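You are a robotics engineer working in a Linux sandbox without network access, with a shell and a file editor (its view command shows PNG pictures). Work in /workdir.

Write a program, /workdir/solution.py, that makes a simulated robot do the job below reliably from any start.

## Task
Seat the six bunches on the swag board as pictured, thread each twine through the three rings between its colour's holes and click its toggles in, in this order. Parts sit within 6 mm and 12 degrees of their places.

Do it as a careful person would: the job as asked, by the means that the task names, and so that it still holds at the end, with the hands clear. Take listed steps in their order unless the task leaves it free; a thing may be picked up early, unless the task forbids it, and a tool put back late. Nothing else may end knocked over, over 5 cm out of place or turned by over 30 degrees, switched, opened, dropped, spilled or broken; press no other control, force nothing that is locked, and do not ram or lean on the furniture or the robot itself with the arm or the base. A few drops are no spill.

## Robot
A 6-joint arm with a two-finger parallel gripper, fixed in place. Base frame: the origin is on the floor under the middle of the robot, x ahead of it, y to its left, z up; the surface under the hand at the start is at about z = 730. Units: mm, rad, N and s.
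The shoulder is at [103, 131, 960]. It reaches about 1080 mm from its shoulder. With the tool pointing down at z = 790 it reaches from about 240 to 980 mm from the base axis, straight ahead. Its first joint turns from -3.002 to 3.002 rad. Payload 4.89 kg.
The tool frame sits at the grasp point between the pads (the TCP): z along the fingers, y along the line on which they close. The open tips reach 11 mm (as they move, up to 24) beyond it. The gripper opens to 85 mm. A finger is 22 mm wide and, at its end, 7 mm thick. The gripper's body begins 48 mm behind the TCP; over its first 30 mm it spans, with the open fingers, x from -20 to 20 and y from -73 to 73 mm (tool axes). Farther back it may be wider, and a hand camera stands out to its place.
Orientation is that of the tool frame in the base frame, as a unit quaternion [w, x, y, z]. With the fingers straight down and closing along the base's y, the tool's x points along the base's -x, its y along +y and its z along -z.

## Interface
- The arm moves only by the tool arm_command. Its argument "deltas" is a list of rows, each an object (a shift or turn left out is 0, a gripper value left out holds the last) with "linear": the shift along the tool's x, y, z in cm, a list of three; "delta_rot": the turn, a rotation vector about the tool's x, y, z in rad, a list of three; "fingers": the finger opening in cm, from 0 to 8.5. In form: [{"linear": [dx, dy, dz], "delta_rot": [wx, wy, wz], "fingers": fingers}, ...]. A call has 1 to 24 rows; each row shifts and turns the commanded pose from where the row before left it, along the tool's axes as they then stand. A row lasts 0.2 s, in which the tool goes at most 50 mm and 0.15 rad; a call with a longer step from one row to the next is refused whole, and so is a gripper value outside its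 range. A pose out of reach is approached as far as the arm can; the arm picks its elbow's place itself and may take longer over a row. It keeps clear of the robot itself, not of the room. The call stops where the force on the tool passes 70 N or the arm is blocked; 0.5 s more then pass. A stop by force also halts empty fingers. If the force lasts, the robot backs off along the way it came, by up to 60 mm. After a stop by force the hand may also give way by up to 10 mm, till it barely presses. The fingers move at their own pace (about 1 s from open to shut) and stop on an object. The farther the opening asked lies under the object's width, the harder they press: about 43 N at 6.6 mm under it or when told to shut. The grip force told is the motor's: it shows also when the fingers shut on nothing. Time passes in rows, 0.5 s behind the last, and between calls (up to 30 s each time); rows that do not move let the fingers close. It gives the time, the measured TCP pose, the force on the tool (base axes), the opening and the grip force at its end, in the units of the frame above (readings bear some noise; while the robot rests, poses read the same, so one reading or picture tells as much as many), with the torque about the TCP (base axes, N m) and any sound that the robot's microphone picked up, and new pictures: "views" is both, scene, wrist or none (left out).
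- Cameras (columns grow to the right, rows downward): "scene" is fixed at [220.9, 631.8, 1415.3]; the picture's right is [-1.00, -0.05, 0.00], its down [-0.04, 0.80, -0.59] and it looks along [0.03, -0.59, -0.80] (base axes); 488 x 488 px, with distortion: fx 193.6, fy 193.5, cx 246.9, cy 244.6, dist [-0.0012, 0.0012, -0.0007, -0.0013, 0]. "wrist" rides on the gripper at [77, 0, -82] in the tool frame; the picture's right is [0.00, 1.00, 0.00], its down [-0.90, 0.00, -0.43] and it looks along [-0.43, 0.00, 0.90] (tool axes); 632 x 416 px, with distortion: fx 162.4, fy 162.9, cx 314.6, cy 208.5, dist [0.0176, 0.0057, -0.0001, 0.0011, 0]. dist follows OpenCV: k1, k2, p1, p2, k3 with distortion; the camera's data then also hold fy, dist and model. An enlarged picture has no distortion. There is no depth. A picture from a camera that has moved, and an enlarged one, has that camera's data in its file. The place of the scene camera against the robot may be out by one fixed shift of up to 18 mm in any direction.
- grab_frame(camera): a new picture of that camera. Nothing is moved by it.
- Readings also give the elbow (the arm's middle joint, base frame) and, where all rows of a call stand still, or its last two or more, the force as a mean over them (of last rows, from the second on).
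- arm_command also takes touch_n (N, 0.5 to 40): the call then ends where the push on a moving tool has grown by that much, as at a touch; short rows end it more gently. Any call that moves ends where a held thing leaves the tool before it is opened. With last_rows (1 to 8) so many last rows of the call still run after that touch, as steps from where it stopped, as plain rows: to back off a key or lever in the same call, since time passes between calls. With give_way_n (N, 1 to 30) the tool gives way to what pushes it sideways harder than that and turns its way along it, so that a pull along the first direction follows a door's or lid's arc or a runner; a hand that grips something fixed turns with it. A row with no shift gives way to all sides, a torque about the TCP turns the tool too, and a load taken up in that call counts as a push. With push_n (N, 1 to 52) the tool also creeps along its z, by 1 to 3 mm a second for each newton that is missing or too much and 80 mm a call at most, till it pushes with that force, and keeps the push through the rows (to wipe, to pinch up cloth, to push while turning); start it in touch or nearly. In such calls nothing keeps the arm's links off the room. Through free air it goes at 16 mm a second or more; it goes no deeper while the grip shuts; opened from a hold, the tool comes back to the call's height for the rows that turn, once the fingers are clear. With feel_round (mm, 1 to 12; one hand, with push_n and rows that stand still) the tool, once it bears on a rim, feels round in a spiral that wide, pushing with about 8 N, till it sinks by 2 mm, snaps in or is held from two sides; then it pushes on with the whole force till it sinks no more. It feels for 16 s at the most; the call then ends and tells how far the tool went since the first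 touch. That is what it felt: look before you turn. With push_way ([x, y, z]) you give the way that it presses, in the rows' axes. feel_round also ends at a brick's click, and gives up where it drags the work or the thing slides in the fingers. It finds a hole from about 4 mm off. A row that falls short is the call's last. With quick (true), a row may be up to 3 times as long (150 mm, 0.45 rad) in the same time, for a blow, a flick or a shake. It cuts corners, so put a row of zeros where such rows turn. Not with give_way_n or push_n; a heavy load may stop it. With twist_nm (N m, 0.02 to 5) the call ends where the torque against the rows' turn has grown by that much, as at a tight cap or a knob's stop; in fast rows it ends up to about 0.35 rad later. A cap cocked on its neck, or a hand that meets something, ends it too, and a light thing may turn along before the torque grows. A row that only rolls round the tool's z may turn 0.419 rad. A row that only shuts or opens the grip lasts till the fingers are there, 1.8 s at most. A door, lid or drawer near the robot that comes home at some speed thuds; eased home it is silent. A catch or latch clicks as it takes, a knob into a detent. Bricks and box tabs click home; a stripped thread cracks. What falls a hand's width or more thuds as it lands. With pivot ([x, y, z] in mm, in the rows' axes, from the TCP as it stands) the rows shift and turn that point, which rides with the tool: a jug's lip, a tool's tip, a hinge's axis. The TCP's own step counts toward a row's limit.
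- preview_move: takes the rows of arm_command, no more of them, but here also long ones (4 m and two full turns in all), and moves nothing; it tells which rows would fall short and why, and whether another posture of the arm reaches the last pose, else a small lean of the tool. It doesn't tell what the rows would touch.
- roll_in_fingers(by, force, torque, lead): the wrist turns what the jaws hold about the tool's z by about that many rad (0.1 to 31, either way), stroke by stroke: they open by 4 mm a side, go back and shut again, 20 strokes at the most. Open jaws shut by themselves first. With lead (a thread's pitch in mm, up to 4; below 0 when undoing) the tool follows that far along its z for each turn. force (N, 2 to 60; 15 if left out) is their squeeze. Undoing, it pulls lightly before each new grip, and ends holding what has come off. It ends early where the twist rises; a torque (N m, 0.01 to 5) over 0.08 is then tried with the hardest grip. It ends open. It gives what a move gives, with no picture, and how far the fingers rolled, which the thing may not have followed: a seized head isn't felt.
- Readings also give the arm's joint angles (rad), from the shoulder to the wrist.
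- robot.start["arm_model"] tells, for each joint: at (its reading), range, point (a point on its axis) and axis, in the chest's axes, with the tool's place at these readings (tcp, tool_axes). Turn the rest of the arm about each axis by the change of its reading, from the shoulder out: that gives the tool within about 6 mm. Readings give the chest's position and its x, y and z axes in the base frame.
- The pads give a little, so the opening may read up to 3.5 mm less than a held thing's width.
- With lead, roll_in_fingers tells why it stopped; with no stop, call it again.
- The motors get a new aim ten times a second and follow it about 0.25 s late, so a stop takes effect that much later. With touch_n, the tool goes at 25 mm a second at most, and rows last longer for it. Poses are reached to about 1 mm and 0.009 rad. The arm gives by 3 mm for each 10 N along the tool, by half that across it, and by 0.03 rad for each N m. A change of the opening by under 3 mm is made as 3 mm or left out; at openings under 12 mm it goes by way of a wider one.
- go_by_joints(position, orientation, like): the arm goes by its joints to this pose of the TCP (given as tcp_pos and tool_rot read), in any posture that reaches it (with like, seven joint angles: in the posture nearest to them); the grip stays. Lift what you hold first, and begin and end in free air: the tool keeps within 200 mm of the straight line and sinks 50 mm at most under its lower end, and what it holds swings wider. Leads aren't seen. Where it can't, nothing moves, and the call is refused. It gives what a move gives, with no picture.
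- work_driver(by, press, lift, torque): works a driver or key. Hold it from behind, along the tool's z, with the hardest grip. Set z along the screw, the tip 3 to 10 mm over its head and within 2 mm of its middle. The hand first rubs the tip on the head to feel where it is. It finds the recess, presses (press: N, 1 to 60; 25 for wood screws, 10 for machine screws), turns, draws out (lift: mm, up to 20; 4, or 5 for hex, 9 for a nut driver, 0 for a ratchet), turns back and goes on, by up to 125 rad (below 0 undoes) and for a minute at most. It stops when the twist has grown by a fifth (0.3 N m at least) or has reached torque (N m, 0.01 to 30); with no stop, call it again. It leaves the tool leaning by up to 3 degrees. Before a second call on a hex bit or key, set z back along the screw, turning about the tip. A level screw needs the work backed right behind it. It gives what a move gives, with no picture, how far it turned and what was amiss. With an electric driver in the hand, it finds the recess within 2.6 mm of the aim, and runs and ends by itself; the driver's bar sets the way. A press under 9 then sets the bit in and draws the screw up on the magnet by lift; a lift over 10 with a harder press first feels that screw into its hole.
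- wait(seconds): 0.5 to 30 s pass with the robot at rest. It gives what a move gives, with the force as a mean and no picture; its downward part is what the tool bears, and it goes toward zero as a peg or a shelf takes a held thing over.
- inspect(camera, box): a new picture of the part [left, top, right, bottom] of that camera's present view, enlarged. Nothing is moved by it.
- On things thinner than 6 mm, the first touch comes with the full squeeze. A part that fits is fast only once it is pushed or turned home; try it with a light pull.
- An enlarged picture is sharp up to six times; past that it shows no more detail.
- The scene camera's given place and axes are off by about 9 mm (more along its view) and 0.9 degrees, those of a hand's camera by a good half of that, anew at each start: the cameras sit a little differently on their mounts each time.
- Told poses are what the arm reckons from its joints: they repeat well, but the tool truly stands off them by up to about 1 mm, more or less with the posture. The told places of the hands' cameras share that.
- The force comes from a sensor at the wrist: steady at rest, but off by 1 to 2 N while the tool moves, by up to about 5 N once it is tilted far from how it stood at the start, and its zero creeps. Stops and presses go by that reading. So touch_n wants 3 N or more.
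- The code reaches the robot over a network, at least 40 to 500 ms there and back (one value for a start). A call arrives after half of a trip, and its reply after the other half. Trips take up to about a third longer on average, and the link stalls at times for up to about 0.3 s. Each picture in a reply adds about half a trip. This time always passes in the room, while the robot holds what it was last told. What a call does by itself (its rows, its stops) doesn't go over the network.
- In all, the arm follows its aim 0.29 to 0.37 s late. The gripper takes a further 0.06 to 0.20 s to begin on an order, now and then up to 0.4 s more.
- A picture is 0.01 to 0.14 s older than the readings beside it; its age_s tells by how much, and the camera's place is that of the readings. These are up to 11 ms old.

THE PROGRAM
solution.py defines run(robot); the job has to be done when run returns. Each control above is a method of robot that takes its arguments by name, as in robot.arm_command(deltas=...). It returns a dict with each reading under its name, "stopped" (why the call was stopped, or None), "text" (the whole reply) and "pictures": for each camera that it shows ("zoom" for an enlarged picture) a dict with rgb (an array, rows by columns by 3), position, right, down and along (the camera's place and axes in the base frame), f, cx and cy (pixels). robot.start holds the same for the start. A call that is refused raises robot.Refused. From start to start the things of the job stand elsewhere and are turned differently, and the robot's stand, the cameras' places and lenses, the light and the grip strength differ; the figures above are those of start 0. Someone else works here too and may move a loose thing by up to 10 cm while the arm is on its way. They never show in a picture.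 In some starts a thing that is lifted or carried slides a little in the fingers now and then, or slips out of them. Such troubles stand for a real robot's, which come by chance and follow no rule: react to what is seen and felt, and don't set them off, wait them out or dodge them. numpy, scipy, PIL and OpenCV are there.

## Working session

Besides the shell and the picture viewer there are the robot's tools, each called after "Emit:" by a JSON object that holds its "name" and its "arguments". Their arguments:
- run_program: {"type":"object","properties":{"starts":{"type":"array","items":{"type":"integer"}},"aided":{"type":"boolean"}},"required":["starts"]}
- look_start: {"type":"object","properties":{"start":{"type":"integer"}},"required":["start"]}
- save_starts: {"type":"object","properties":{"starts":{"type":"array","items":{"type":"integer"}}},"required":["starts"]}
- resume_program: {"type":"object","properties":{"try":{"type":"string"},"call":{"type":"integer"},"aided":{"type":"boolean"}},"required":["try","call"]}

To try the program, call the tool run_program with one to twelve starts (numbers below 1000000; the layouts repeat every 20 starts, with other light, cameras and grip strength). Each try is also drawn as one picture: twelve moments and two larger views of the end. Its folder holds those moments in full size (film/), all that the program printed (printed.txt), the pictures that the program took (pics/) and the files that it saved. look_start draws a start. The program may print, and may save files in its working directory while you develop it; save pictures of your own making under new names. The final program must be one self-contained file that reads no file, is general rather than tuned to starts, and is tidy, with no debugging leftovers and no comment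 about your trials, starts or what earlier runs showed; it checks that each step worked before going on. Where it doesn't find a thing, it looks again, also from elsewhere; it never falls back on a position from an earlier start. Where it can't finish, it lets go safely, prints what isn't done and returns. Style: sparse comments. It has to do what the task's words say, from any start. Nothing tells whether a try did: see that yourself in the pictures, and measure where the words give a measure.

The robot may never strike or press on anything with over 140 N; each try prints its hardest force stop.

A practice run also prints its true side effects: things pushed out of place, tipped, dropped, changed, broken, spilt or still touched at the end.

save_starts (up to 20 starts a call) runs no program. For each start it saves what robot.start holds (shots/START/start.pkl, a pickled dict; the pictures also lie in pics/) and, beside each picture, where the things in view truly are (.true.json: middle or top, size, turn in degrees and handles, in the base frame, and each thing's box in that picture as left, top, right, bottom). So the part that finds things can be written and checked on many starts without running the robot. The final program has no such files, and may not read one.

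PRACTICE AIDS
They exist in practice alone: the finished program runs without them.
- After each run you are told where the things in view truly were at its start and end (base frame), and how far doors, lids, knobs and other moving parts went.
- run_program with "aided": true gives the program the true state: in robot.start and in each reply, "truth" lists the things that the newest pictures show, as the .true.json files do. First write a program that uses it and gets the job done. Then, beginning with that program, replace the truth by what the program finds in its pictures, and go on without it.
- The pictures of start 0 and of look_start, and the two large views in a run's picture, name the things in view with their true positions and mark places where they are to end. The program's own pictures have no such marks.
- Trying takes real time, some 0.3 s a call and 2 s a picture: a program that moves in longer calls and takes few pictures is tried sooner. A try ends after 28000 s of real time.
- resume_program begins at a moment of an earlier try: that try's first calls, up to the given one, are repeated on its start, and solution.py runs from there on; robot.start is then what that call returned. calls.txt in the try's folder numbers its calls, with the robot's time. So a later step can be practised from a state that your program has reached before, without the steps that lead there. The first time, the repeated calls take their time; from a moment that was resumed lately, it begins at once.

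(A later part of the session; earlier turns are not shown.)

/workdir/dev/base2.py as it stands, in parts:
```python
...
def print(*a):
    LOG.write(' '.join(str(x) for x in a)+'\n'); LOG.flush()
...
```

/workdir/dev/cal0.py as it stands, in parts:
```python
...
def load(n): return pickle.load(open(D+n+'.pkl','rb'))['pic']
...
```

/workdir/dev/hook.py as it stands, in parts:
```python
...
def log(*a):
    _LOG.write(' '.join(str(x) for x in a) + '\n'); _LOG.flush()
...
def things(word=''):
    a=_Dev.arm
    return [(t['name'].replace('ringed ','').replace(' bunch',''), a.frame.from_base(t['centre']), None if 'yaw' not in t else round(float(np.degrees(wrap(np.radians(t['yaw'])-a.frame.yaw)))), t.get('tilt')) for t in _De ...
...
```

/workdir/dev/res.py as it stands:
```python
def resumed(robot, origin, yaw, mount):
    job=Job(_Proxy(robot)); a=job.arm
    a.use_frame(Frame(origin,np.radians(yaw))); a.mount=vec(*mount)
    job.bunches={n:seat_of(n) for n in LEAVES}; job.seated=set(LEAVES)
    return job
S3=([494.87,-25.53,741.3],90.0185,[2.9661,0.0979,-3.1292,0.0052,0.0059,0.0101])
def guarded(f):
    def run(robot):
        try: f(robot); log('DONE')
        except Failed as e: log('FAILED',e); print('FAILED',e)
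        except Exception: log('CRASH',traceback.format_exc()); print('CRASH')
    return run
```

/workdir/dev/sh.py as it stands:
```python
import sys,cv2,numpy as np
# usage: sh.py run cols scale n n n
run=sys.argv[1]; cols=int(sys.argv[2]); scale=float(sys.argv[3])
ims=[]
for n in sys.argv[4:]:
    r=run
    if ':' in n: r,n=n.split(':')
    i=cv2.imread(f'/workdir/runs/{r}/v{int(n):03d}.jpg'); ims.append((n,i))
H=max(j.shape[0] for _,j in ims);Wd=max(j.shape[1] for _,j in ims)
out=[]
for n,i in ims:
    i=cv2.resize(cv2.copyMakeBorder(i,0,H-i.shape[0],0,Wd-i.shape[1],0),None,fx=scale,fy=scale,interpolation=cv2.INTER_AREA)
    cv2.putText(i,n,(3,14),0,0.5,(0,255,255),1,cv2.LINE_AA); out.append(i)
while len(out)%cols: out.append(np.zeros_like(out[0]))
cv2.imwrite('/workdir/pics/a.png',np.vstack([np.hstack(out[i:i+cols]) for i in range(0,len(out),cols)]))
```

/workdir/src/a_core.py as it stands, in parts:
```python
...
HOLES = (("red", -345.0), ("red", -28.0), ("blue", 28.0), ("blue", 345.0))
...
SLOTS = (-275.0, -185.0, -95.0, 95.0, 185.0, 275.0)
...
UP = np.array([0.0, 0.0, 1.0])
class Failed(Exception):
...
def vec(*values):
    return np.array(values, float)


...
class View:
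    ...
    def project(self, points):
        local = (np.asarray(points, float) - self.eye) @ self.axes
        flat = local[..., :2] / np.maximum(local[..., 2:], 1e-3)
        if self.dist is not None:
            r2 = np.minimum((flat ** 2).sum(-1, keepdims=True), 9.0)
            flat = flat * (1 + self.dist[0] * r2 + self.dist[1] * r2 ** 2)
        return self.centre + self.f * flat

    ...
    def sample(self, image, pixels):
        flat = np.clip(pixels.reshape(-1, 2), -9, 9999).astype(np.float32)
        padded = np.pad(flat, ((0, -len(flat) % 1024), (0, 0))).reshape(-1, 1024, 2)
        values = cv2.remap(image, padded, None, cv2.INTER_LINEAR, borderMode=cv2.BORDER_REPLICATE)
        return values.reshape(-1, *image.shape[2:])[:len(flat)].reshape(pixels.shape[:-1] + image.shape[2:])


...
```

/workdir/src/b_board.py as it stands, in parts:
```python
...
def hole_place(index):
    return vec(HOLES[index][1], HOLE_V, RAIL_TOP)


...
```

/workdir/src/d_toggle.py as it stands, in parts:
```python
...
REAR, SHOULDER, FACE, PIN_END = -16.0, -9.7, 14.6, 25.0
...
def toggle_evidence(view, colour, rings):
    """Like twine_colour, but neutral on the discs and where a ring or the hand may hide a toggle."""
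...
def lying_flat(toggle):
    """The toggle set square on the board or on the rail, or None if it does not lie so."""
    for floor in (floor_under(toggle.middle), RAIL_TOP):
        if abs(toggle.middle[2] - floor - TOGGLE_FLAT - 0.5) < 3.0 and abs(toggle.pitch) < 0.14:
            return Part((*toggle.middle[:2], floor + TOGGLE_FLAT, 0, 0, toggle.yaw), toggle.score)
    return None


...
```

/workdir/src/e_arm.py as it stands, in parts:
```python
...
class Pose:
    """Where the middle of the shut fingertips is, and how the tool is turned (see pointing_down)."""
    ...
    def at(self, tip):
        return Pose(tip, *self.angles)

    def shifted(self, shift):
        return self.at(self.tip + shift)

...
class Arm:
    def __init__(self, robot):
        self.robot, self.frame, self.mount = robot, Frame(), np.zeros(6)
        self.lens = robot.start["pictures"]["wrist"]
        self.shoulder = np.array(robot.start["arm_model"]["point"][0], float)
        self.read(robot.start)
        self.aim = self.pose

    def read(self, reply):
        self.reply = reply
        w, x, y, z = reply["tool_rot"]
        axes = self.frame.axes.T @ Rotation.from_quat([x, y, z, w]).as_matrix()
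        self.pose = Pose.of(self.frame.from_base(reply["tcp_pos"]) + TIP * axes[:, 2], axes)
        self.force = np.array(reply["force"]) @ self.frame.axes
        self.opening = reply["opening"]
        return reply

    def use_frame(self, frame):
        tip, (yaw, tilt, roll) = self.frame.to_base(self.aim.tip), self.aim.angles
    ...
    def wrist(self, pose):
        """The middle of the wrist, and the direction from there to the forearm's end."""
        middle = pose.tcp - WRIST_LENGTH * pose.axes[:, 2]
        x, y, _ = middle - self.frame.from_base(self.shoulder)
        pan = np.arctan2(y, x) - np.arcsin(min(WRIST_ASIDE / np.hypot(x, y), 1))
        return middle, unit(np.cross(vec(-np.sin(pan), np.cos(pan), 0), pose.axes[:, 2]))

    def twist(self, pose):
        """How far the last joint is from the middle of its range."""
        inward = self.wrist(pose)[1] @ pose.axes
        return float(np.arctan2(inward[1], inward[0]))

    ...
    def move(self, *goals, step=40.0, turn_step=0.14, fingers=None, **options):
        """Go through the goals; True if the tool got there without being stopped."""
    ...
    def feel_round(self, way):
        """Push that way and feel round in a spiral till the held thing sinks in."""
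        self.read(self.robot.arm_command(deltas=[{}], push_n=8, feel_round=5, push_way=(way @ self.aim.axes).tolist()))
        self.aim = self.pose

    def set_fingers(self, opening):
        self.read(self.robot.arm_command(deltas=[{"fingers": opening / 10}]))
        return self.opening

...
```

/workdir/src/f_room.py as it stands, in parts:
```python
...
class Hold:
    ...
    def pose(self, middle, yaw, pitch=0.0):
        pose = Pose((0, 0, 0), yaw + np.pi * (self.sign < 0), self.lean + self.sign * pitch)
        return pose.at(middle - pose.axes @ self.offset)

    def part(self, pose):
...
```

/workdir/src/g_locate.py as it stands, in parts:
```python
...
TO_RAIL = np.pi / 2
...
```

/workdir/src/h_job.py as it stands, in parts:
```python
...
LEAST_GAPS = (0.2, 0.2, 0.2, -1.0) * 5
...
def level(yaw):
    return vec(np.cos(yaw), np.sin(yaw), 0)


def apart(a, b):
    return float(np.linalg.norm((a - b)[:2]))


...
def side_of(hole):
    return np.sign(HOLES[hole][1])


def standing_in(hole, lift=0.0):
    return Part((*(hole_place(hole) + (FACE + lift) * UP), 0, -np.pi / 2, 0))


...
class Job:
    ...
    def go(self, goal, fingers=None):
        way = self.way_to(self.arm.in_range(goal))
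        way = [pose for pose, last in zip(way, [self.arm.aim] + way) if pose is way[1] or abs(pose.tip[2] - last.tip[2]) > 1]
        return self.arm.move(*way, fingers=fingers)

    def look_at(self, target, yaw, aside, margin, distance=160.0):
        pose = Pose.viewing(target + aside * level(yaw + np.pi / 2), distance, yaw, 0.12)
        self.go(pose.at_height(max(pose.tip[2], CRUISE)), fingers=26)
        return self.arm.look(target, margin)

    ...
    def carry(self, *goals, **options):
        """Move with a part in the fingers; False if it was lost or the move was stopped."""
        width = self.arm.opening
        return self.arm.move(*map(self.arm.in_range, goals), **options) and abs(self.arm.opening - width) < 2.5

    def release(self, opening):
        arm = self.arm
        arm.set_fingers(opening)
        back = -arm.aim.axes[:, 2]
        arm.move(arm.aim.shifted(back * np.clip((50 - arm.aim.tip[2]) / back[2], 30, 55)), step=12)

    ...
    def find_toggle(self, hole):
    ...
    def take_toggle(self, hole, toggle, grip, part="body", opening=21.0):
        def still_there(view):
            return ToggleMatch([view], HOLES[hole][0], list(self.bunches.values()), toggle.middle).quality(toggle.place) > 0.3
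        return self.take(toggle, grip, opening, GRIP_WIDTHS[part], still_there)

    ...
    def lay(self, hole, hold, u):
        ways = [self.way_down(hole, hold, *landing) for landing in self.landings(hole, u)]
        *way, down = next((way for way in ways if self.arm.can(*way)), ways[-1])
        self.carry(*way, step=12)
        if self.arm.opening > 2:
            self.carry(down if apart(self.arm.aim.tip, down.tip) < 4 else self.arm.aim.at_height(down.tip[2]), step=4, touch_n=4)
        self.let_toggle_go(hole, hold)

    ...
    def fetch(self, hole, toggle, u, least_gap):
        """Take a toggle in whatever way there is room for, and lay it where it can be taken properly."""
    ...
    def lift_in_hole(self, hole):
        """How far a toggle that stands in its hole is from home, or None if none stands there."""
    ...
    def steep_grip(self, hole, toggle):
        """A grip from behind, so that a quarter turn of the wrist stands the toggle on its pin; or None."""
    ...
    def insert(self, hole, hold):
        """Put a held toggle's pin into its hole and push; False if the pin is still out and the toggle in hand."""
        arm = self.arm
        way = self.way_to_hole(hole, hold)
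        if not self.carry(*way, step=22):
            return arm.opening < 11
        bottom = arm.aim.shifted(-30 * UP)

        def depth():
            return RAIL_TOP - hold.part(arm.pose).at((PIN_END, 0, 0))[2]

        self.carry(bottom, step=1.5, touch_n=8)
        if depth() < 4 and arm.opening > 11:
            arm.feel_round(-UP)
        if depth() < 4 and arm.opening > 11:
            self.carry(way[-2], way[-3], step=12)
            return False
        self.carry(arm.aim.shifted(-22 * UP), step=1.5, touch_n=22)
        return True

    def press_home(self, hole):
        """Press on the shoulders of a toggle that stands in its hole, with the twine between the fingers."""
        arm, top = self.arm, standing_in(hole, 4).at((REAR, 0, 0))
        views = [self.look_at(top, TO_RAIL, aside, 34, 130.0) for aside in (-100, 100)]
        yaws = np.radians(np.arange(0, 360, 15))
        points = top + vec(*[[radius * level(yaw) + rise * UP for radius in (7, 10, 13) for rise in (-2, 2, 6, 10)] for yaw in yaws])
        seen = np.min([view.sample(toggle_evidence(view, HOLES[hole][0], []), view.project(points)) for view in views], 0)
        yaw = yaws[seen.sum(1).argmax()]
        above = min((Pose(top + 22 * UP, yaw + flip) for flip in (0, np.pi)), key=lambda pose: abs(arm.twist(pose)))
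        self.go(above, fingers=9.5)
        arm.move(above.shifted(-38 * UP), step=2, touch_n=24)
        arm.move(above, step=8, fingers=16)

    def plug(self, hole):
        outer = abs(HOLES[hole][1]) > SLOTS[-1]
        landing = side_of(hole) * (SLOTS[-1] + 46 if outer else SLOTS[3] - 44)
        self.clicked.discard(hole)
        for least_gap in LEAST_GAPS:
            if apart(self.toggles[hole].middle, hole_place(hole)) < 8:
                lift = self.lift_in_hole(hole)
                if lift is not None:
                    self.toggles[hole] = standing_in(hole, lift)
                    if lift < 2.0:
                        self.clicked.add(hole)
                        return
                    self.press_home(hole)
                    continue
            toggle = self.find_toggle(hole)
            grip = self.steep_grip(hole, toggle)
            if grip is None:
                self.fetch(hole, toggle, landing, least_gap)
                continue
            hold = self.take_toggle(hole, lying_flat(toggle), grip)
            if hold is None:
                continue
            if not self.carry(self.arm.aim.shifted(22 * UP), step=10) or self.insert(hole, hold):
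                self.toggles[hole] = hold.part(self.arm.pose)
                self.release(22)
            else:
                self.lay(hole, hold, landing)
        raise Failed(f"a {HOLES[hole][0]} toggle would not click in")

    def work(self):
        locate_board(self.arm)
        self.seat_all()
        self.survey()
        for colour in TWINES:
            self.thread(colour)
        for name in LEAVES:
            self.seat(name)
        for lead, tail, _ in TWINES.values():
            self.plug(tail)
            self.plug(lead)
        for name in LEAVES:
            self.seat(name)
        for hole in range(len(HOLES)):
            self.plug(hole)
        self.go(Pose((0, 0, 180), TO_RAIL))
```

View /workdir/start0/pics/000_scene.png

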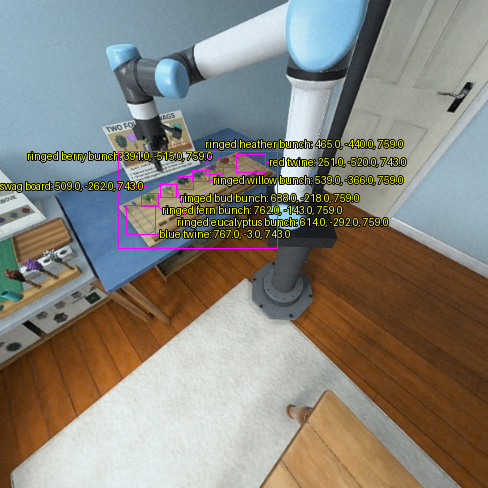

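```bash
cd /workdir && dev/sm 022; for s in 0 1; do echo == $s; awk '/>> .* plug/{p=1} p' runs/022_start$s/log.txt | grep -E 'plug|insert|press_home|lift_in_hole|SOUND|STOP|feel' | sed -e 's/array//g; s/  */ /g; s/stopped in row/row/; s/the force on the tool changed by as much as was aske/touch/' | cut -c1-170; done
```

```text
022_start0: DONE | seats 6 feed 6 draw 7 fetch 1 tow 1 roll 0 line 0 ins 4 press 2 snap 4 miss 1 lost 0 short 1 cannot 7 cpu 35
022_start1: DONE | seats 8 feed 6 draw 6 fetch 1 tow 0 roll 0 line 0 ins 4 press 3 snap 3 miss 0 lost 0 short 2 cannot 0 cpu 35
022_start18: DONE | seats 7 feed 6 draw 6 fetch 0 tow 0 roll 0 line 0 ins 4 press 0 snap 4 miss 0 lost 1 short 0 cannot 4 cpu 36
022_start3: DONE | seats 6 feed 7 draw 6 fetch 3 tow 0 roll 0 line 0 ins 4 press 0 snap 4 miss 3 lost 0 short 2 cannot 2 cpu 38
022_start4: DONE | seats 12 feed 6 draw 6 fetch 0 tow 0 roll 0 line 0 ins 4 press 0 snap 4 miss 0 lost 0 short 0 cannot 2 cpu 35
022_start5: DONE | seats 7 feed 6 draw 6 fetch 0 tow 0 roll 0 line 0 ins 4 press 0 snap 4 miss 0 lost 0 short 0 cannot 4 cpu 32
== 0
>> #376 plug 0
#378 look v104 work/g/plug/find_toggle/g/measure_toggle/look_at
#380 look v105 work/g/plug/find_toggle/g/measure_toggle/look_at
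#383 look v106 work/g/plug/take_toggle/_take2/g/take
>> #386 insert 0 Hold([-4.8 -0. -1.2],52)
#396 move [-341.9 158.9 11.4] [ 15. -38. 0.] err [-0.1 -0.6 21.3] F [-1. 0.6 0.9] o 14.9 STOP row 10: the force on the tool changed by as much as was ask 612.0
 SOUND ['heard: snap']
#397 move [-342. 158.3 10.6] [ 15. -38. 0.] err [-0.6 -0.5 16.7] F [-0.1 0.8 0.8] o 14.9 STOP row 11: the force on the tool changed by as much as was ask 614.9
<< #397 insert = True
#401 look v107 work/g/plug/g/lift_in_hole/look_at
#403 look v108 work/g/plug/g/lift_in_hole/look_at
<< #403 lift_in_hole = -0.10
>> #403 plug 1
#405 look v109 work/g/plug/find_toggle/g/measure_toggle/look_at
#407 look v110 work/g/plug/find_toggle/g/measure_toggle/look_at
#410 look v111 work/g/plug/take_toggle/_take2/g/take
>> #413 insert 1 Hold([-4.9 0. -0.1],52)
#416 move [-24.5 156.3 11.9] [-25. -38. 0.] err [-0.2 -0.4 19.9] F [-0.7 0.6 0. ] o 14.9 STOP row 10: the force on the tool changed by as much as was ask 650.3
 SOUND ['heard: snap']
#417 move [-24.7 155.8 9.8] [-25. -38. 0.] err [ 0.3 -0.4 17. ] F [-1.4 0.1 0.3] o 14.9 STOP row 10: the force on the tool changed by as much as was ask 653.1
<< #417 insert = True
#421 look v112 work/g/plug/g/lift_in_hole/look_at
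#423 look v113 work/g/plug/g/lift_in_hole/look_at
<< #423 lift_in_hole = -0.19
>> #423 plug 3
#425 look v114 work/g/plug/find_toggle/g/measure_toggle/look_at
#427 look v115 work/g/plug/find_toggle/g/measure_toggle/look_at
#430 look v116 work/g/plug/take_toggle/_take2/g/take
>> #433 insert 3 Hold([-6. 0. -0.2],52)
#437 move [345.1 162.5 11. ] [ 90. -38. 0.] err [ 0.1 -0.1 22.5] F [2.8 0.5 0.9] o 14.9 STOP row 8: touch 694.9
#439 move [344.5 158.6 7.8] [ 92. -38. -1.] err [ 0.3 -1. 20.4] F [2.5 1.2 0.3] o 12.7 STOP row 10: the force on the tool changed by as much as was ask 715.1
<< #439 insert = True
#443 look v117 work/g/plug/g/lift_in_hole/look_at
#445 look v118 work/g/plug/g/lift_in_hole/look_at
<< #445 lift_in_hole = 6.33
>> #445 press_home 3
#447 look v119 work/g/plug/g/press_home/look_at
#449 look v120 work/g/plug/g/press_home/look_at
#451 move [345. 158. 34.6] [495. 0. 0.] err [ 0.4 -1.9 16.3] F [-0.9 -0.5 3.4] o 9.6 STOP row 18: the force on the tool changed by as much as was ask 736.0
#454 look v121 work/g/plug/g/lift_in_hole/look_at
#456 look v122 work/g/plug/g/lift_in_hole/look_at
<< #456 lift_in_hole = 6.70
>> #456 press_home 3
#458 look v123 work/g/plug/g/press_home/look_at
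#460 look v124 work/g/plug/g/press_home/look_at
 SOUND ['heard: snap']
#462 move [345. 158. 34.6] [510. 0. 0.] err [ 0.3 -0.9 5.9] F [-0.6 1.3 14.1] o 11.3 STOP None 756.4
#465 look v125 work/g/plug/g/lift_in_hole/look_at
#467 look v126 work/g/plug/g/lift_in_hole/look_at
<< #467 lift_in_hole = -0.36
>> #467 plug 2
#469 look v127 work/g/plug/find_toggle/g/measure_toggle/look_at
#471 look v128 work/g/plug/find_toggle/g/measure_toggle/look_at
#474 look v129 work/g/plug/g/fetch/take_toggle/_take2/g/take
#487 look v130 work/g/plug/find_toggle/g/measure_toggle/look_at
#489 look v131 work/g/plug/find_toggle/g/measure_toggle/look_at
#492 look v132 work/g/plug/take_toggle/_take2/g/take
>> #495 insert 2 Hold([-5.6 -0. -0.5],52)
#498 move [ 23.9 158.2 11.3] [-180. -38. -0.] err [-0.1 -0.9 19.9] F [ 0.2 -1.1 1.7] o 14.9 STOP row 10: the force on the tool changed by as much as was ask 809.9
 SOUND ['heard: snap']
#499 move [ 23.8 157.3 9.2] [-180. -38. -0.] err [ 0.1 -0.2 16.8] F [ 0.1 -1.3 3.1] o 14.9 STOP row 10: the force on the tool changed by as much as was ask 812.8
<< #499 insert = True
#503 look v133 work/g/plug/g/lift_in_hole/look_at
#505 look v134 work/g/plug/g/lift_in_hole/look_at
<< #505 lift_in_hole = -0.58
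>> #529 plug 0
#531 look v147 work/g/plug/g/lift_in_hole/look_at
#533 look v148 work/g/plug/g/lift_in_hole/look_at
<< #533 lift_in_hole = -0.06
>> #533 plug 1
#535 look v149 work/g/plug/g/lift_in_hole/look_at
#537 look v150 work/g/plug/g/lift_in_hole/look_at
<< #537 lift_in_hole = -0.28
>> #537 plug 2
#539 look v151 work/g/plug/g/lift_in_hole/look_at
#541 look v152 work/g/plug/g/lift_in_hole/look_at
<< #541 lift_in_hole = -0.57
>> #541 plug 3
#543 look v153 work/g/plug/g/lift_in_hole/look_at
#545 look v154 work/g/plug/g/lift_in_hole/look_at
<< #545 lift_in_hole = -0.30
== 1
>> #376 plug 0
#378 look v104 work/g/plug/find_toggle/g/measure_toggle/look_at
#380 look v105 work/g/plug/find_toggle/g/measure_toggle/look_at
#383 look v106 work/g/plug/take_toggle/_take2/g/take
>> #386 insert 0 Hold([-5.9 0. -0.5],52)
#390 move [-345.3 162.2 11.1] [ 90. -38. 0.] err [-1.1 -0.4 18.9] F [ 0.3 -0.8 1.4] o 13.2 STOP row 12: the force on the tool changed by as much as was ask 541.6
 SOUND ['heard: snap']
#391 move [-346.4 161.8 8. ] [ 90. -38. 1.] err [-0.2 -0.5 15.1] F [-0.1 -1.6 3. ] o 13.2 STOP row 13: the force on the tool changed by as much as was ask 544.7
<< #391 insert = True
#395 look v107 work/g/plug/g/lift_in_hole/look_at
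#397 look v108 work/g/plug/g/lift_in_hole/look_at
<< #397 lift_in_hole = 0.81
>> #397 plug 1
#399 look v109 work/g/plug/find_toggle/g/measure_toggle/look_at
#401 look v110 work/g/plug/find_toggle/g/measure_toggle/look_at
#404 look v111 work/g/plug/take_toggle/_take2/g/take
>> #407 insert 1 Hold([-4.9 0. -0.9],52)
#410 move [-25.1 156.4 11.4] [-25. -38. -0.] err [ 0.2 -0.2 19.7] F [ 0.1 -1.4 0. ] o 14.8 STOP row 10: the force on the tool changed by as much as was ask 573.9
#411 move [-24.8 156.2 9.2] [-25. -38. -0.] err [-0.3 -0. 13.6] F [-0.5 -1.3 1.2] o 14.8 STOP row 13: the force on the tool changed by as much as was ask 577.1
<< #411 insert = True
#415 look v112 work/g/plug/g/lift_in_hole/look_at
#417 look v113 work/g/plug/g/lift_in_hole/look_at
<< #417 lift_in_hole = 1.90
>> #417 plug 3
#419 look v114 work/g/plug/find_toggle/g/measure_toggle/look_at
#421 look v115 work/g/plug/find_toggle/g/measure_toggle/look_at
#424 look v116 work/g/plug/take_toggle/_take2/g/take
>> #427 insert 3 Hold([-5.3 0. -0.9],52)
#431 move [345.3 162. 10.9] [ 90. -38. 0.] err [ 0.4 0.2 26.3] F [ 0.1 -1.6 2.6] o 14.8 STOP row 7: touch 615.2
#433 move [344.5 160.2 9.5] [ 90. -39. 0.] err [-0.1 -0.7 13.5] F [ 0.6 -2. 3.2] o 13.2 STOP row 15: the force on the tool changed by as much as was ask 624.2
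<< #433 insert = True
#437 look v117 work/g/plug/g/lift_in_hole/look_at
#439 look v118 work/g/plug/g/lift_in_hole/look_at
<< #439 lift_in_hole = 6.69
>> #439 press_home 3
#441 look v119 work/g/plug/g/press_home/look_at
#443 look v120 work/g/plug/g/press_home/look_at
 SOUND ['heard: snap']
#445 move [345. 158. 34.6] [510. 0. 0.] err [ 0.2 -0.3 5.7] F [-1.8 1.3 13.4] o 11.2 STOP None 643.4
#448 look v121 work/g/plug/g/lift_in_hole/look_at
#450 look v122 work/g/plug/g/lift_in_hole/look_at
<< #450 lift_in_hole = -0.08
>> #450 plug 2
#452 look v123 work/g/plug/find_toggle/g/measure_toggle/look_at
#454 look v124 work/g/plug/find_toggle/g/measure_toggle/look_at
#457 look v125 work/g/plug/g/fetch/take_toggle/_take2/g/take
#470 look v126 work/g/plug/find_toggle/g/measure_toggle/look_at
#472 look v127 work/g/plug/find_toggle/g/measure_toggle/look_at
#475 look v128 work/g/plug/take_toggle/_take2/g/take
>> #478 insert 2 Hold([-4.9 0. -1.1],52)
#481 move [ 24.6 158.1 11.2] [180. -38. -0.] err [-0.1 0.1 22.1] F [-0.1 -1.1 1.1] o 14.8 STOP row 9: touch 690.0
#483 move [ 27.6 157.4 6.4] [-179. -38. -1.] err [ 0.4 0.6 16.8] F [0.1 3.5 5.1] o 13.2 STOP row 10: the force on the tool changed by as much as was ask 709.9
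<< #483 insert = True
#487 look v129 work/g/plug/g/lift_in_hole/look_at
#489 look v130 work/g/plug/g/lift_in_hole/look_at
<< #489 lift_in_hole = 5.52
>> #489 press_home 2
#491 look v131 work/g/plug/g/press_home/look_at
#493 look v132 work/g/plug/g/press_home/look_at
#495 move [ 28. 158. 34.6] [525. 0. 0.] err [ 0.3 -1.1 12.4] F [-0.8 0.6 5.3] o 9.2 STOP row 20: the force on the tool changed by as much as was ask 732.6
#498 look v133 work/g/plug/g/lift_in_hole/look_at
#500 look v134 work/g/plug/g/lift_in_hole/look_at
<< #500 lift_in_hole = 4.91
>> #500 press_home 2
#502 look v135 work/g/plug/g/press_home/look_at
#504 look v136 work/g/plug/g/press_home/look_at
 SOUND ['heard: snap']
#506 move [ 28. 158. 34.6] [0. 0. 0.] err [-0.5 -0.2 5.5] F [-0.2 3.3 16.6] o 11.2 STOP None 752.8
#509 look v137 work/g/plug/g/lift_in_hole/look_at
#511 look v138 work/g/plug/g/lift_in_hole/look_at
<< #511 lift_in_hole = -0.23
>> #549 plug 0
#551 look v154 work/g/plug/g/lift_in_hole/look_at
#553 look v155 work/g/plug/g/lift_in_hole/look_at
<< #553 lift_in_hole = 0.46
>> #553 plug 1
#555 look v156 work/g/plug/g/lift_in_hole/look_at
#557 look v157 work/g/plug/g/lift_in_hole/look_at
<< #557 lift_in_hole = 1.83
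>> #557 plug 2
#559 look v158 work/g/plug/g/lift_in_hole/look_at
#561 look v159 work/g/plug/g/lift_in_hole/look_at
<< #561 lift_in_hole = -0.03
>> #561 plug 3
#563 look v160 work/g/plug/g/lift_in_hole/look_at
#565 look v161 work/g/plug/g/lift_in_hole/look_at
<< #565 lift_in_hole = -0.13
```

```bash
cd /workdir && cat > /tmp/a.py <<'E'
import pickle,numpy as np
np.set_printoptions(suppress=True,precision=1)
for r,ns in (('022_start0',(116,117,121,125)),('022_start1',(107,112,117,121,129,133,137))):
    for n in ns:
        d=pickle.load(open(f'/workdir/runs/{r}/v{n:03d}.pkl','rb'))
        print(r,n,[(t[0],t[1].round(1).tolist(),t[2],t[3]) for t in d['truth'] if 'toggle' in t[0] and t[1][1]>140 or 'toggle' in t[0] and n==116])
E
python3 /tmp/a.py; sed -n '/>> #433 insert/,/<< #439/p' runs/022_start0/log.txt | cut -c1-200; sed -n '/>> #427 insert/,/<< #433/p;/>> #478 insert/,/<< #483/p' runs/022_start1/log.txt | cut -c1-200; grep -n -E '^ *(438|437|432|482)\b' runs/022_start0/calls.txt runs/022_start1/calls.txt | cut -c1-400
```

```text
022_start0 116 [('blue toggle', [387.1, -139.0, 5.7], 2, 90), ('blue toggle', [46.8, 155.6, 21.7], -92, 90)]
022_start0 117 [('blue toggle', [345.1, 157.3, 30.7], -149, 3), ('blue toggle', [54.5, 152.1, 21.7], -106, 90)]
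022_start0 121 [('blue toggle', [344.4, 158.0, 30.7], -149, 3), ('blue toggle', [54.5, 152.1, 21.7], -106, 90)]
022_start0 125 [('blue toggle', [345.9, 158.0, 24.7], -150, 0), ('blue toggle', [54.5, 152.1, 21.7], -106, 90)]
022_start1 107 [('red toggle', [-345.4, 158.4, 25.8], 150, 0), ('red toggle', [-53.4, 157.8, 21.8], 126, 90), ('blue toggle', [47.7, 158.5, 21.8], -136, 90)]
022_start1 112 [('red toggle', [-345.4, 158.4, 25.8], 150, 0), ('red toggle', [-28.7, 158.5, 26.8], 61, 2), ('blue toggle', [47.7, 158.5, 21.8], -136, 90)]
022_start1 117 [('red toggle', [-345.4, 158.4, 25.8], 150, 0), ('red toggle', [-28.7, 158.5, 27.8], 61, 2), ('blue toggle', [344.0, 157.9, 31.8], -151, 4), ('blue toggle', [58.3, 153.6, 21.8], -116, 90)]
022_start1 121 [('red toggle', [-345.4, 158.4, 25.8], 150, 0), ('red toggle', [-28.7, 158.5, 27.8], 61, 2), ('blue toggle', [344.0, 159.3, 25.8], -150, 2), ('blue toggle', [58.3, 153.6, 21.8], -116, 90)]
022_start1 129 [('red toggle', [-345.4, 158.4, 25.8], 150, 0), ('red toggle', [-28.7, 158.5, 27.8], 61, 1), ('blue toggle', [344.0, 159.3, 25.8], -150, 1), ('blue toggle', [27.9, 158.5, 30.8], -58, 4)]
022_start1 133 [('red toggle', [-345.4, 158.4, 25.8], 150, 0), ('red toggle', [-28.7, 158.5, 27.8], 61, 1), ('blue toggle', [344.0, 159.3, 25.8], -150, 1), ('blue toggle', [27.2, 159.2, 30.8], -65, 1)]
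022_start1 137 [('red toggle', [-345.4, 158.4, 25.8], 150, 0), ('red toggle', [-28.7, 158.5, 27.8], 61, 1), ('blue toggle', [344.0, 159.3, 25.8], -150, 1), ('blue toggle', [26.5, 158.5, 25.8], -60, 1)]
>> #433 insert 3 Hold([-6.   0.  -0.2],52)
#436 move [345.  162.6  41.1] [ 90. -38.   0.] err [ 0.2 -0.3 -0.1] F [1.9 0.2 0.4] o 14.9  692.4
#437 move [345.1 162.5  11. ] [ 90. -38.   0.] err [ 0.1 -0.1 22.5] F [2.8 0.5 0.9] o 14.9 STOP stopped in row 8: the force on the tool changed by as much as was aske 694.9
#439 move [344.5 158.6   7.8] [ 92. -38.  -1.] err [ 0.3 -1.  20.4] F [2.5 1.2 0.3] o 12.7 STOP stopped in row 10: the force on the tool changed by as much as was ask 715.1
<< #439 insert = True
>> #427 insert 3 Hold([-5.3  0.  -0.9],52)
#430 move [345.  161.6  41. ] [ 90. -38.   0.] err [ 0.7  0.8 -0.4] F [-0.4 -1.2  1.1] o 15.2  613.1
#431 move [345.3 162.   10.9] [ 90. -38.   0.] err [ 0.4  0.2 26.3] F [ 0.1 -1.6  2.6] o 14.8 STOP stopped in row 7: the force on the tool changed by as much as was aske 615.2
#433 move [344.5 160.2   9.5] [ 90. -39.   0.] err [-0.1 -0.7 13.5] F [ 0.6 -2.   3.2] o 13.2 STOP stopped in row 15: the force on the tool changed by as much as was ask 624.2
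<< #433 insert = True
>> #478 insert 2 Hold([-4.9  0.  -1.1],52)
#480 move [ 24.8 158.   41.1] [180. -38.   0.] err [-0.4  0.2  0.2] F [ 0.1 -0.8  0.5] o 14.8  687.6
#481 move [ 24.6 158.1  11.2] [180. -38.  -0.] err [-0.1  0.1 22.1] F [-0.1 -1.1  1.1] o 14.8 STOP stopped in row 9: the force on the tool changed by as much as was aske 690.0
#483 move [ 27.6 157.4   6.4] [-179.  -38.   -1.] err [ 0.4  0.6 16.8] F [0.1 3.5 5.1] o 13.2 STOP stopped in row 10: the force on the tool changed by as much as was ask 709.9
<< #483 insert = True
runs/022_start0/calls.txt:432:432 681.1 s arm_command
runs/022_start0/calls.txt:437:437 694.9 s arm_command
runs/022_start0/calls.txt:438:438 712.3 s arm_command
runs/022_start0/calls.txt:482:482 783.7 s arm_command
runs/022_start1/calls.txt:432:432 620.4 s arm_command
runs/022_start1/calls.txt:437:437 629.1 s inspect
runs/022_start1/calls.txt:438:438 631.3 s arm_command
runs/022_start1/calls.txt:482:482 707.3 s arm_command
```

```bash
cd /workdir && python3 - <<'E'
import re
p='src/e_arm.py'; s=open(p).read()
s=s.replace('''        self.read(robot.start)
        self.aim = self.pose
''','''        self.snaps = 0
        self.read(robot.start)
        self.aim = self.pose
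''')
s=s.replace('''        self.opening = reply["opening"]
        return reply
''','''        self.opening = reply["opening"]
        self.snaps += any(line.startswith("heard") and "snap" in line for line in reply["text"].splitlines())
        return reply
''')
open(p,'w').write(s)
p='src/h_job.py'; s=open(p).read()
s=s.replace('''        if depth() < 4 and arm.opening > 11:
            arm.feel_round(-UP)
        if depth() < 4 and arm.opening > 11:''','''        if depth() < 2 and arm.opening > 11:
            arm.feel_round(-UP)
        if depth() < 2 and arm.opening > 11:''')
a=s.index('    def press_home'); b=s.index('    def work(self)')
s=s[:a]+'''    def press_home(self, hole):
        """Press on the taper of a toggle that stands in its hole, with the twine between the fingers."""
        arm, top = self.arm, self.toggles[hole].at((REAR, 0, 0))
        views = [self.look_at(top, TO_RAIL, aside, 34, 130.0) for aside in (-100, 100)]
        yaws = np.radians(np.arange(0, 360, 15))
        spokes = top + vec(*[[radius * level(yaw) + rise * UP for radius in (7, 10, 13) for rise in (-2, 2, 6, 10)]
                             for yaw in yaws])
        twine = np.min([view.sample(toggle_evidence(view, HOLES[hole][0], []), view.project(spokes))
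                        for view in views], 0)
        yaw = yaws[twine.sum(1).argmax()]
        taper = min((Pose(top - 4.2 * UP, yaw + flip) for flip in (0, np.pi)), key=lambda pose: abs(arm.twist(pose)))
        self.go(taper.shifted(24 * UP), fingers=17)
        arm.move(taper, step=3, touch_n=5)
        arm.set_fingers(7.5)
        arm.move(arm.aim.shifted(-20 * UP), step=1.5, touch_n=30)
        self.release(18)

    def plug(self, hole):
        arm = self.arm
        landing = side_of(hole) * (SLOTS[-1] + 46 if abs(HOLES[hole][1]) > SLOTS[-1] else SLOTS[3] - 44)
        allowed_lift = 2.2 if hole in self.clicked else -np.inf
        self.clicked.discard(hole)
        for least_gap in LEAST_GAPS:
            snaps = arm.snaps
            lift = self.lift_in_hole(hole) if apart(self.toggles[hole].middle, hole_place(hole)) < 8 else None
            if lift is not None:
                self.toggles[hole] = standing_in(hole, lift)
                if lift < allowed_lift:
                    self.clicked.add(hole)
                    return
                self.press_home(hole)
                allowed_lift = 2.2 if arm.snaps > snaps else 1.3
                continue
            toggle = self.find_toggle(hole)
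            grip = self.steep_grip(hole, toggle)
            if grip is None:
                self.fetch(hole, toggle, landing, least_gap)
            elif hold := self.take_toggle(hole, lying_flat(toggle), grip):
                if not self.carry(arm.aim.shifted(22 * UP), step=10) or self.insert(hole, hold):
                    self.toggles[hole] = hold.part(arm.pose)
                    self.release(22)
                else:
                    self.lay(hole, hold, landing)
            allowed_lift = 2.2 if arm.snaps > snaps else -np.inf
        raise Failed(f"a {HOLES[hole][0]} toggle would not click in")

'''+s[b:]
open(p,'w').write(s)
E
grep FRAME runs/022_start*/log.txt
cat >> dev/res.py <<'E'
def frame_of(run):
    import ast
    l=[x for x in open(f'/workdir/runs/{run}/log.txt') if x.startswith('FRAME')][0]
    o=ast.literal_eval(l[l.index('['):l.index(']')+1]); r=l[l.index(']')+1:]
    return o,float(r.split()[0]),ast.literal_eval(r[r.index('['):r.index(']')+1])
E
cat > dev/e11.py <<'E'
@guarded
def run(robot):
    import json
    name,hole=json.load(open('/workdir/dev/args.json'))
    job=resumed(robot,*frame_of(name)); job.toggles[hole]=standing_in(hole,5)
    job.plug(hole); log(job.arm.reply.keys(), things('toggle'))
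E
echo '["022_start0",3]' > dev/args.json; dev/mk e11
```

```text
runs/022_start0/log.txt:FRAME [507.82, -261.14, 741.3] 44.94690351986098 [-1.0446, -0.0392, 2.0681, -0.0072, 0.0086, 0.0061] cpu 35.640000111
runs/022_start1/log.txt:FRAME [580.3, -402.84, 741.18] 44.98549187800919 [0.9885, -2.7211, 3.0369, 0.0108, -0.004, 0.0029] cpu 35.448026934
runs/022_start18/log.txt:FRAME [507.55, -331.67, 741.08] 44.985928495693095 [-4.5483, 3.5688, -15.549, 0.0055, -0.0096, 0.0016] cpu 36.389218926
runs/022_start3/log.txt:FRAME [494.91, -25.58, 741.41] 90.01378416652607 [3.2916, 0.3459, -3.2008, 0.0061, 0.0044, 0.0085] cpu 38.021346322999996
runs/022_start4/log.txt:FRAME [578.86, -332.53, 741.55] 44.98652631257968 [0.6846, 3.9433, 14.0644, -0.0067, 0.0113, 0.001] cpu 35.059747292000004
runs/022_start5/log.txt:FRAME [474.46, -367.12, 742.04] 45.02769547915328 [-3.3618, 2.4694, 1.7719, -0.0082, 0.0025, -0.0046] cpu 32.280485899
```

Emit:
{"name": "resume_program", "arguments": {"try": "022_start0", "call": 441, "aided": true}}

```text
start 0: the program ran to its end; ended at 749 s after 20 calls; force stops 0; side effects: none; picture: runs/023_start0/film.png
truly, at the start (base frame, mm): ringed willow bunch middle [539.0, -366.0, 759.0], turned 45.0 degrees; ringed bud bunch middle [688.0, -218.0, 759.0], turned 45.0 degrees; ringed berry bunch middle [391.0, -515.0, 759.0], turned 45.0 degrees; ringed fern bunch middle [762.0, -143.0, 759.0], turned 45.0 degrees; ringed heather bunch middle [465.0, -440.0, 759.0], turned 45.0 degrees; ringed eucalyptus bunch middle [614.0, -292.0, 759.0], turned 45.0 degrees; red twine middle [251.0, -520.0, 743.0]; blue twine middle [767.0, -3.0, 743.0]; blue toggle middle [881.0, -86.0, 747.0], turned 45.0 degrees; blue toggle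 middle [850.0, -117.0, 747.0], turned 45.0 degrees; swag board middle [509.0, -262.0, 743.0], turned 45.0 degrees
truly, at the end (base frame, mm): ringed willow bunch middle [261.0, -403.0, 759.0], turned 45.0 degrees; ringed bud bunch middle [324.0, -339.0, 759.0], turned 45.0 degrees; ringed berry bunch middle [388.0, -275.0, 759.0], turned 44.0 degrees; ringed fern bunch middle [523.0, -141.0, 759.0], turned 45.0 degrees; ringed heather bunch middle [587.0, -78.0, 759.0], turned 45.0 degrees; ringed eucalyptus bunch middle [650.0, -14.0, 759.0], turned 45.0 degrees; red twine middle [257.0, -328.0, 754.0]; red toggle middle [377.0, -169.0, 767.0], turned -129.0 degrees; blue twine middle [616.0, 3.0, 751.0]; blue toggle middle [641.0, 95.0, 767.0], turned -120.0 degrees; blue toggle middle [439.0, -115.0, 763.0], turned -61.0 degrees; swag board middle [509.0, -262.0, 743.0], turned 45.0 degrees
```

```bash
cd /workdir && cut -c1-260 runs/023_start0/log.txt; echo '["022_start1",2]' > dev/args.json; python3 - <<'E'
import json,glob,collections
c=collections.Counter()
for f in sorted(glob.glob('/workdir/shots/*/pics/*wrist.true.json')+glob.glob('/workdir/shots/*/*wrist.true.json'))[:1]:
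    print(f, open(f).read()[:900])
E
```

```text
>> #0 plug 3
#1 move [460.   97.8  66. ] [90.  0.  0.] err [-0.1  0.7  0.4] F [-0.4 -0.   0.1] o 25.7  722.1
#2 look v001 g/plug/g/lift_in_hole/look_at
#3 move [230.   97.8  66. ] [90.  0.  0.] err [ 0.7 -0.5  0. ] F [-0.5  0.1 -0.6] o 25.7  724.8
#4 look v002 g/plug/g/lift_in_hole/look_at
<< #4 lift_in_hole = 6.36
>> #4 press_home 3
#5 move [445.   96.6  76. ] [90.  0.  0.] err [ 0.5 -0.2 -0.8] F [-0.7 -0.4 -0.2] o 25.7  727.6
#6 look v003 g/plug/g/press_home/look_at
#7 move [245.   96.6  76. ] [90.  0.  0.] err [ 0.5 -0.6  0.2] F [-0.3  0.1 -0.3] o 25.7  730.2
#8 look v004 g/plug/g/press_home/look_at
#9 move [345.  158.   72.8] [495.   0.   0.] err [-0.6 -0.5 -0.4] F [-0.8 -0.5 -0.2] o 16.8  733.0
#10 move [345.  158.   48.8] [495.   0.   0.] err [-0.8 -0.5 -0.2] F [-0.1 -0.5 -0.1] o 16.8  735.4
#11 fingers 7.5 6.7 13.6 F [-0.4 -0.3  3.5]
   SOUND ['heard: snap']
#12 move [344.6 157.8  28.7] [135.   0.   0.] err [ 0.8 -0.9 17.9] F [-0.6  0.4  4.6] o 1.9 STOP stopped in row 14: the force on the tool changed by as much as was ask 740.3
#13 fingers 18 18.0 0.0 F [-0.8 -0.4 -0.3]
#14 move [345.4 156.9  76.6] [135.  -0.  -0.] err [-0.8  0.6 -2.1] F [-0.8  0.2 -0.6] o 18.0  744.0
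#15 move [460.   97.8  66. ] [90.  0.  0.] err [ 0.5  0.7 -1.6] F [-0.4 -0.1 -0.2] o 25.9  746.3
#16 look v005 g/plug/g/lift_in_hole/look_at
#17 move [230.   97.8  66. ] [90.  0.  0.] err [-0.5  0.5 -1.2] F [-0.2 -0.1 -0.2] o 25.9  749.0
#18 look v006 g/plug/g/lift_in_hole/look_at
<< #18 lift_in_hole = -0.22
dict_keys(['stopped', 'text', 't', 'tcp_pos', 'tool_rot', 'force', 'torque', 'opening', 'grasp_force', 'joint angles', 'elbow', "joints allow a turn about the tool's z of", 'chest position', 'chest axes', 'truth', 'pictures']) [('blue toggle', array([345.9, 15
DONE
/workdir/shots/0/pics/000_wrist.true.json {"time_s": 0.0, "things": [{"name": "ringed willow bunch", "centre": [539.0, -366.0, 759.0], "size": [74.0, 144.0, 37.0], "yaw": 45.0, "tilt": 0, "foot_top_z": [741.0, 778.0], "box": [123, 129, 166, 187]}, {"name": "ringed bud bunch", "centre": [688.0, -218.0, 759.0], "size": [74.0, 144.0, 37.0], "yaw": 45.0, "tilt": 0, "foot_top_z": [741.0, 778.0], "box": [214, 201, 253, 240]}, {"name": "ringed berry bunch", "centre": [391.0, -515.0, 759.0], "size": [74.0, 144.0, 37.0], "yaw": 45.0, "tilt": 0, "foot_top_z": [741.0, 778.0], "box": [-52, -13, 26, 104]}, {"name": "ringed fern bunch", "centre": [762.0, -143.0, 759.0], "size": [74.0, 144.0, 37.0], "yaw": 45.0, "tilt": 0, "foot_top_z": [741.0, 778.0], "box": [253, 226, 287, 260]}, {"name": "ringed heather bunch", "centre": [465.0, -440.0, 759.0], "size": [74.0, 144.0, 37.0], "yaw": 45.0, "tilt": 0, "foot_top_z": [741.0, 778.0], "box": [47, 74
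```

Emit:
{"name": "resume_program", "arguments": {"try": "022_start1", "call": 485, "aided": true}}

```text
start 1: the program ran to its end; ended at 768 s after 34 calls; force stops 0; side effects: none; picture: runs/024_start1/film.png
truly, at the start (base frame, mm): ringed willow bunch middle [610.0, -508.0, 759.0], turned 45.0 degrees; ringed bud bunch middle [759.0, -359.0, 759.0], turned 45.0 degrees; ringed berry bunch middle [462.0, -656.0, 759.0], turned 45.0 degrees; ringed fern bunch middle [833.0, -285.0, 759.0], turned 45.0 degrees; ringed heather bunch middle [536.0, -582.0, 759.0], turned 45.0 degrees; ringed eucalyptus bunch middle [684.0, -433.0, 759.0], turned 45.0 degrees; red twine middle [322.0, -661.0, 743.0]; red toggle middle [404.0, -775.0, 747.0], turned 45.0 degrees; red toggle middle [435.0, -744.0, 747.0], turned 45.0 degrees; blue twine middle [838.0, -145.0, 743.0]; blue toggle middle [951.0, -227.0, 747.0], turned 45.0 degrees; blue toggle middle [920.0, -258.0, 747.0], turned 45.0 degrees
truly, at the end (base frame, mm): ringed willow bunch middle [333.0, -546.0, 759.0], turned 45.0 degrees; ringed bud bunch middle [397.0, -482.0, 759.0], turned 45.0 degrees; ringed berry bunch middle [459.0, -417.0, 759.0], turned 45.0 degrees; ringed fern bunch middle [594.0, -282.0, 759.0], turned 45.0 degrees; ringed heather bunch middle [657.0, -218.0, 759.0], turned 46.0 degrees; ringed eucalyptus bunch middle [720.0, -155.0, 759.0], turned 45.0 degrees; red twine middle [333.0, -470.0, 756.0]; red toggle middle [224.0, -535.0, 767.0], turned -165.0 degrees; red toggle middle [448.0, -311.0, 769.0], turned 106.0 degrees; blue twine middle [649.0, -156.0, 756.0]; blue toggle middle [711.0, -47.0, 767.0], turned -105.0 degrees; blue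 toggle middle [487.0, -272.0, 767.0], turned -44.0 degrees; swag board middle [580.0, -404.0, 743.0], turned 45.0 degrees
```

```bash
cd /workdir && grep -v look runs/024_start1/log.txt | cut -c1-160; python3 dev/sh.py 024_start1 3 0.8 3 4 5 9 10 023_start0:3
```

```text
>> #0 plug 2
#1 move [143.   97.8  66. ] [90.  0.  0.] err [-0.4 -0.6  0.3] F [-0.6 -0.   0.1] o 26.0  718.8
#3 move [-87.   97.8  66. ] [90.  0.  0.] err [ 0.1  0.5 -0.1] F [ 0.1 -0.5  0.1] o 26.0  721.1
<< #4 lift_in_hole = 5.39
>> #4 press_home 2
#5 move [128.   96.6  75.1] [90.  0.  0.] err [ 0.3  0.1 -0.6] F [-0.6 -0.4  0.2] o 26.0  723.5
#7 move [-72.   96.6  75.1] [90.  0.  0.] err [-0.4 -0.1 -0.9] F [-0.1 -0.4  0.2] o 26.0  725.8
#9 move [ 28.  158.   71.8] [525.   0.   0.] err [ 0.1 -0.1 -0.1] F [-0.5 -0.2  0.3] o 16.8  729.0
#10 move [ 28.  158.   47.8] [525.   0.   0.] err [-0.  -0.3 -0.6] F [ 0.  -0.3  0.3] o 16.8  731.3
#11 fingers 7.5 6.8 14.1 F [0.1 0.1 5.4]
#12 move [ 28.  157.9  27.5] [165.   0.   0.] err [-0.8 -2.8 22.3] F [-0.6  2.6  4.3] o 2.4 STOP stopped in row 12: the force on the tool changed by as much as 
#13 fingers 18 18.0 0.1 F [-0.2 -0.1  0.4]
#14 move [ 27.1 155.4  79.8] [165.  -0.   1.] err [ 1.1  0.  -1.7] F [ 0.  -0.3  0.4] o 18.0  739.4
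#15 move [143.   97.8  66. ] [90.  0.  0.] err [ 0.2 -0.7 -1.3] F [-0.2  0.1  0.4] o 26.0  742.3
#17 move [-87.   97.8  66. ] [90.  0.  0.] err [ 0.  -0.1 -0.4] F [ 0.1 -0.4  0.4] o 26.0  744.6
<< #18 lift_in_hole = 4.88
>> #18 press_home 2
#19 move [128.   96.6  74.5] [90.  0.  0.] err [ 0.7 -0.1 -0. ] F [-0.4 -0.3  0.2] o 26.0  747.1
#21 move [-72.   96.6  74.5] [90.  0.  0.] err [-0.3 -0.2  0.1] F [ 0.2 -0.4  0.4] o 26.0  749.4
#23 move [ 28.  158.   71.3] [510.   0.   0.] err [-0.1  0.1  0.2] F [-0.3 -0.4  0.2] o 16.8  752.2
#24 move [ 28.  158.   47.3] [510.   0.   0.] err [-0.4 -0.  -0.1] F [-0.1 -0.2  0.7] o 16.8  754.7
#25 fingers 7.5 7.6 8.5 F [-0.4  0.3  5.3]
   SOUND ['heard: snap']
#26 move [ 27.8 158.   27.3] [150.   0.   0.] err [-0.3 -0.7 17.3] F [0.2 1.3 6.4] o 6.4 STOP stopped in row 14: the force on the tool changed by as much as was
#27 fingers 18 18.0 0.0 F [-0.2 -0.5  0.3]
#28 move [ 27.5 157.4  74.5] [150.   0.   0.] err [ 0.   0.8 -2.5] F [-0.2  0.1  0.4] o 18.0  762.8
#29 move [143.   97.8  66. ] [90.  0.  0.] err [ 0.5  0.2 -1.1] F [-0.5 -0.4  0.6] o 26.0  765.3
#31 move [-87.   97.8  66. ] [90.  0.  0.] err [-0.1  0.3 -0.6] F [-0.2 -0.4  0.6] o 26.0  767.6
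<< #32 lift_in_hole = -0.36
dict_keys(['stopped', 'text', 't', 'tcp_pos', 'tool_rot', 'force', 'torque', 'opening', 'grasp_force', 'joint angles', 'elbow', "joints allow a turn about the t
DONE
```

View /workdir/pics/a.png

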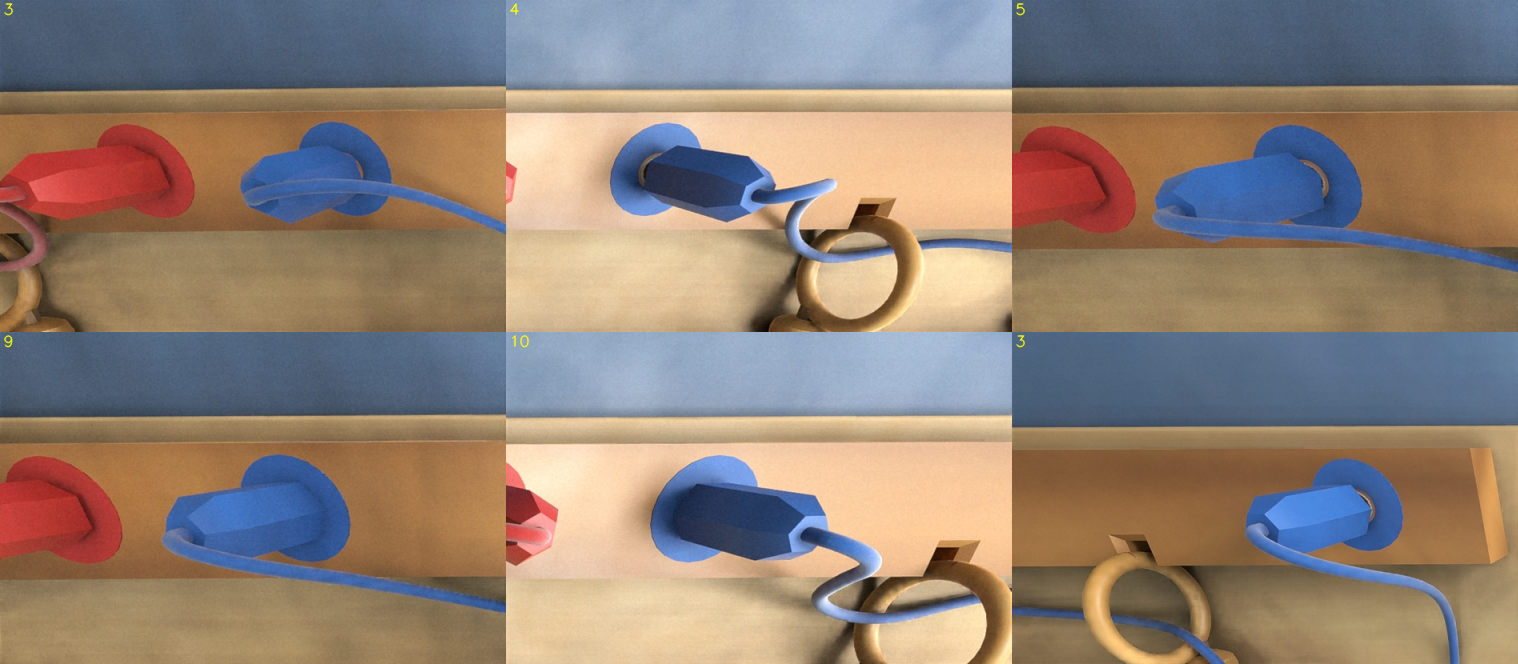

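```bash
cd /workdir && cat > dev/e11.py <<'E'
@guarded
def run(robot):
    import json
    name,hole=json.load(open('/workdir/dev/args.json'))
    job=resumed(robot,*frame_of(name)); job.toggles[hole]=standing_in(hole,5); arm=job.arm
    rng=np.random.default_rng(1); res=[]
    yaw=np.radians(160)
    for k in range(20):
        v='ABCD'[k%4]
        lift=job.lift_in_hole(hole)
        if lift is None: log('gone'); break
        top=standing_in(hole,lift).at((REAR,0,0))+vec(*rng.normal(0,0.5,2),0)
        P=lambda d,y=yaw: Pose(top-d*UP,y)
        s0=arm.snaps
        if v=='A':
            job.go(P(-20),fingers=17); arm.move(P(4.8),step=3,touch_n=5); arm.set_fingers(10.5); arm.move(P(24),step=1.5,touch_n=26)
        if v=='B':
            job.go(P(-20),fingers=5); arm.move(P(20),step=1.5,touch_n=26)
        if v=='C':
            job.go(P(-20),fingers=21); arm.move(P(19),step=3,touch_n=5); arm.set_fingers(0); arm.move(P(36),step=1.5,touch_n=26)
        if v=='D':
            job.go(P(-20),fingers=9.5); arm.move(P(20),step=2,touch_n=26)
        end=(arm.pose.tip-top).round(1).tolist(),arm.opening
        job.release(20)
        after=job.lift_in_hole(hole)
        log('RES',v,round(lift,1),after and round(after,1),arm.snaps-s0,end)
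        if after is None: break
        top=standing_in(hole,after).at((REAR,0,0))
        job.go(P(-20),fingers=21); arm.move(P(17),step=3,touch_n=5); arm.set_fingers(0)
        arm.move(arm.aim.shifted((7.5-after)*UP),step=2); arm.move(arm.aim.shifted(vec(*rng.normal(0,1.5,2),0)),step=2)
        job.release(20)
E
dev/mk e11
```

```text
(no output)
```

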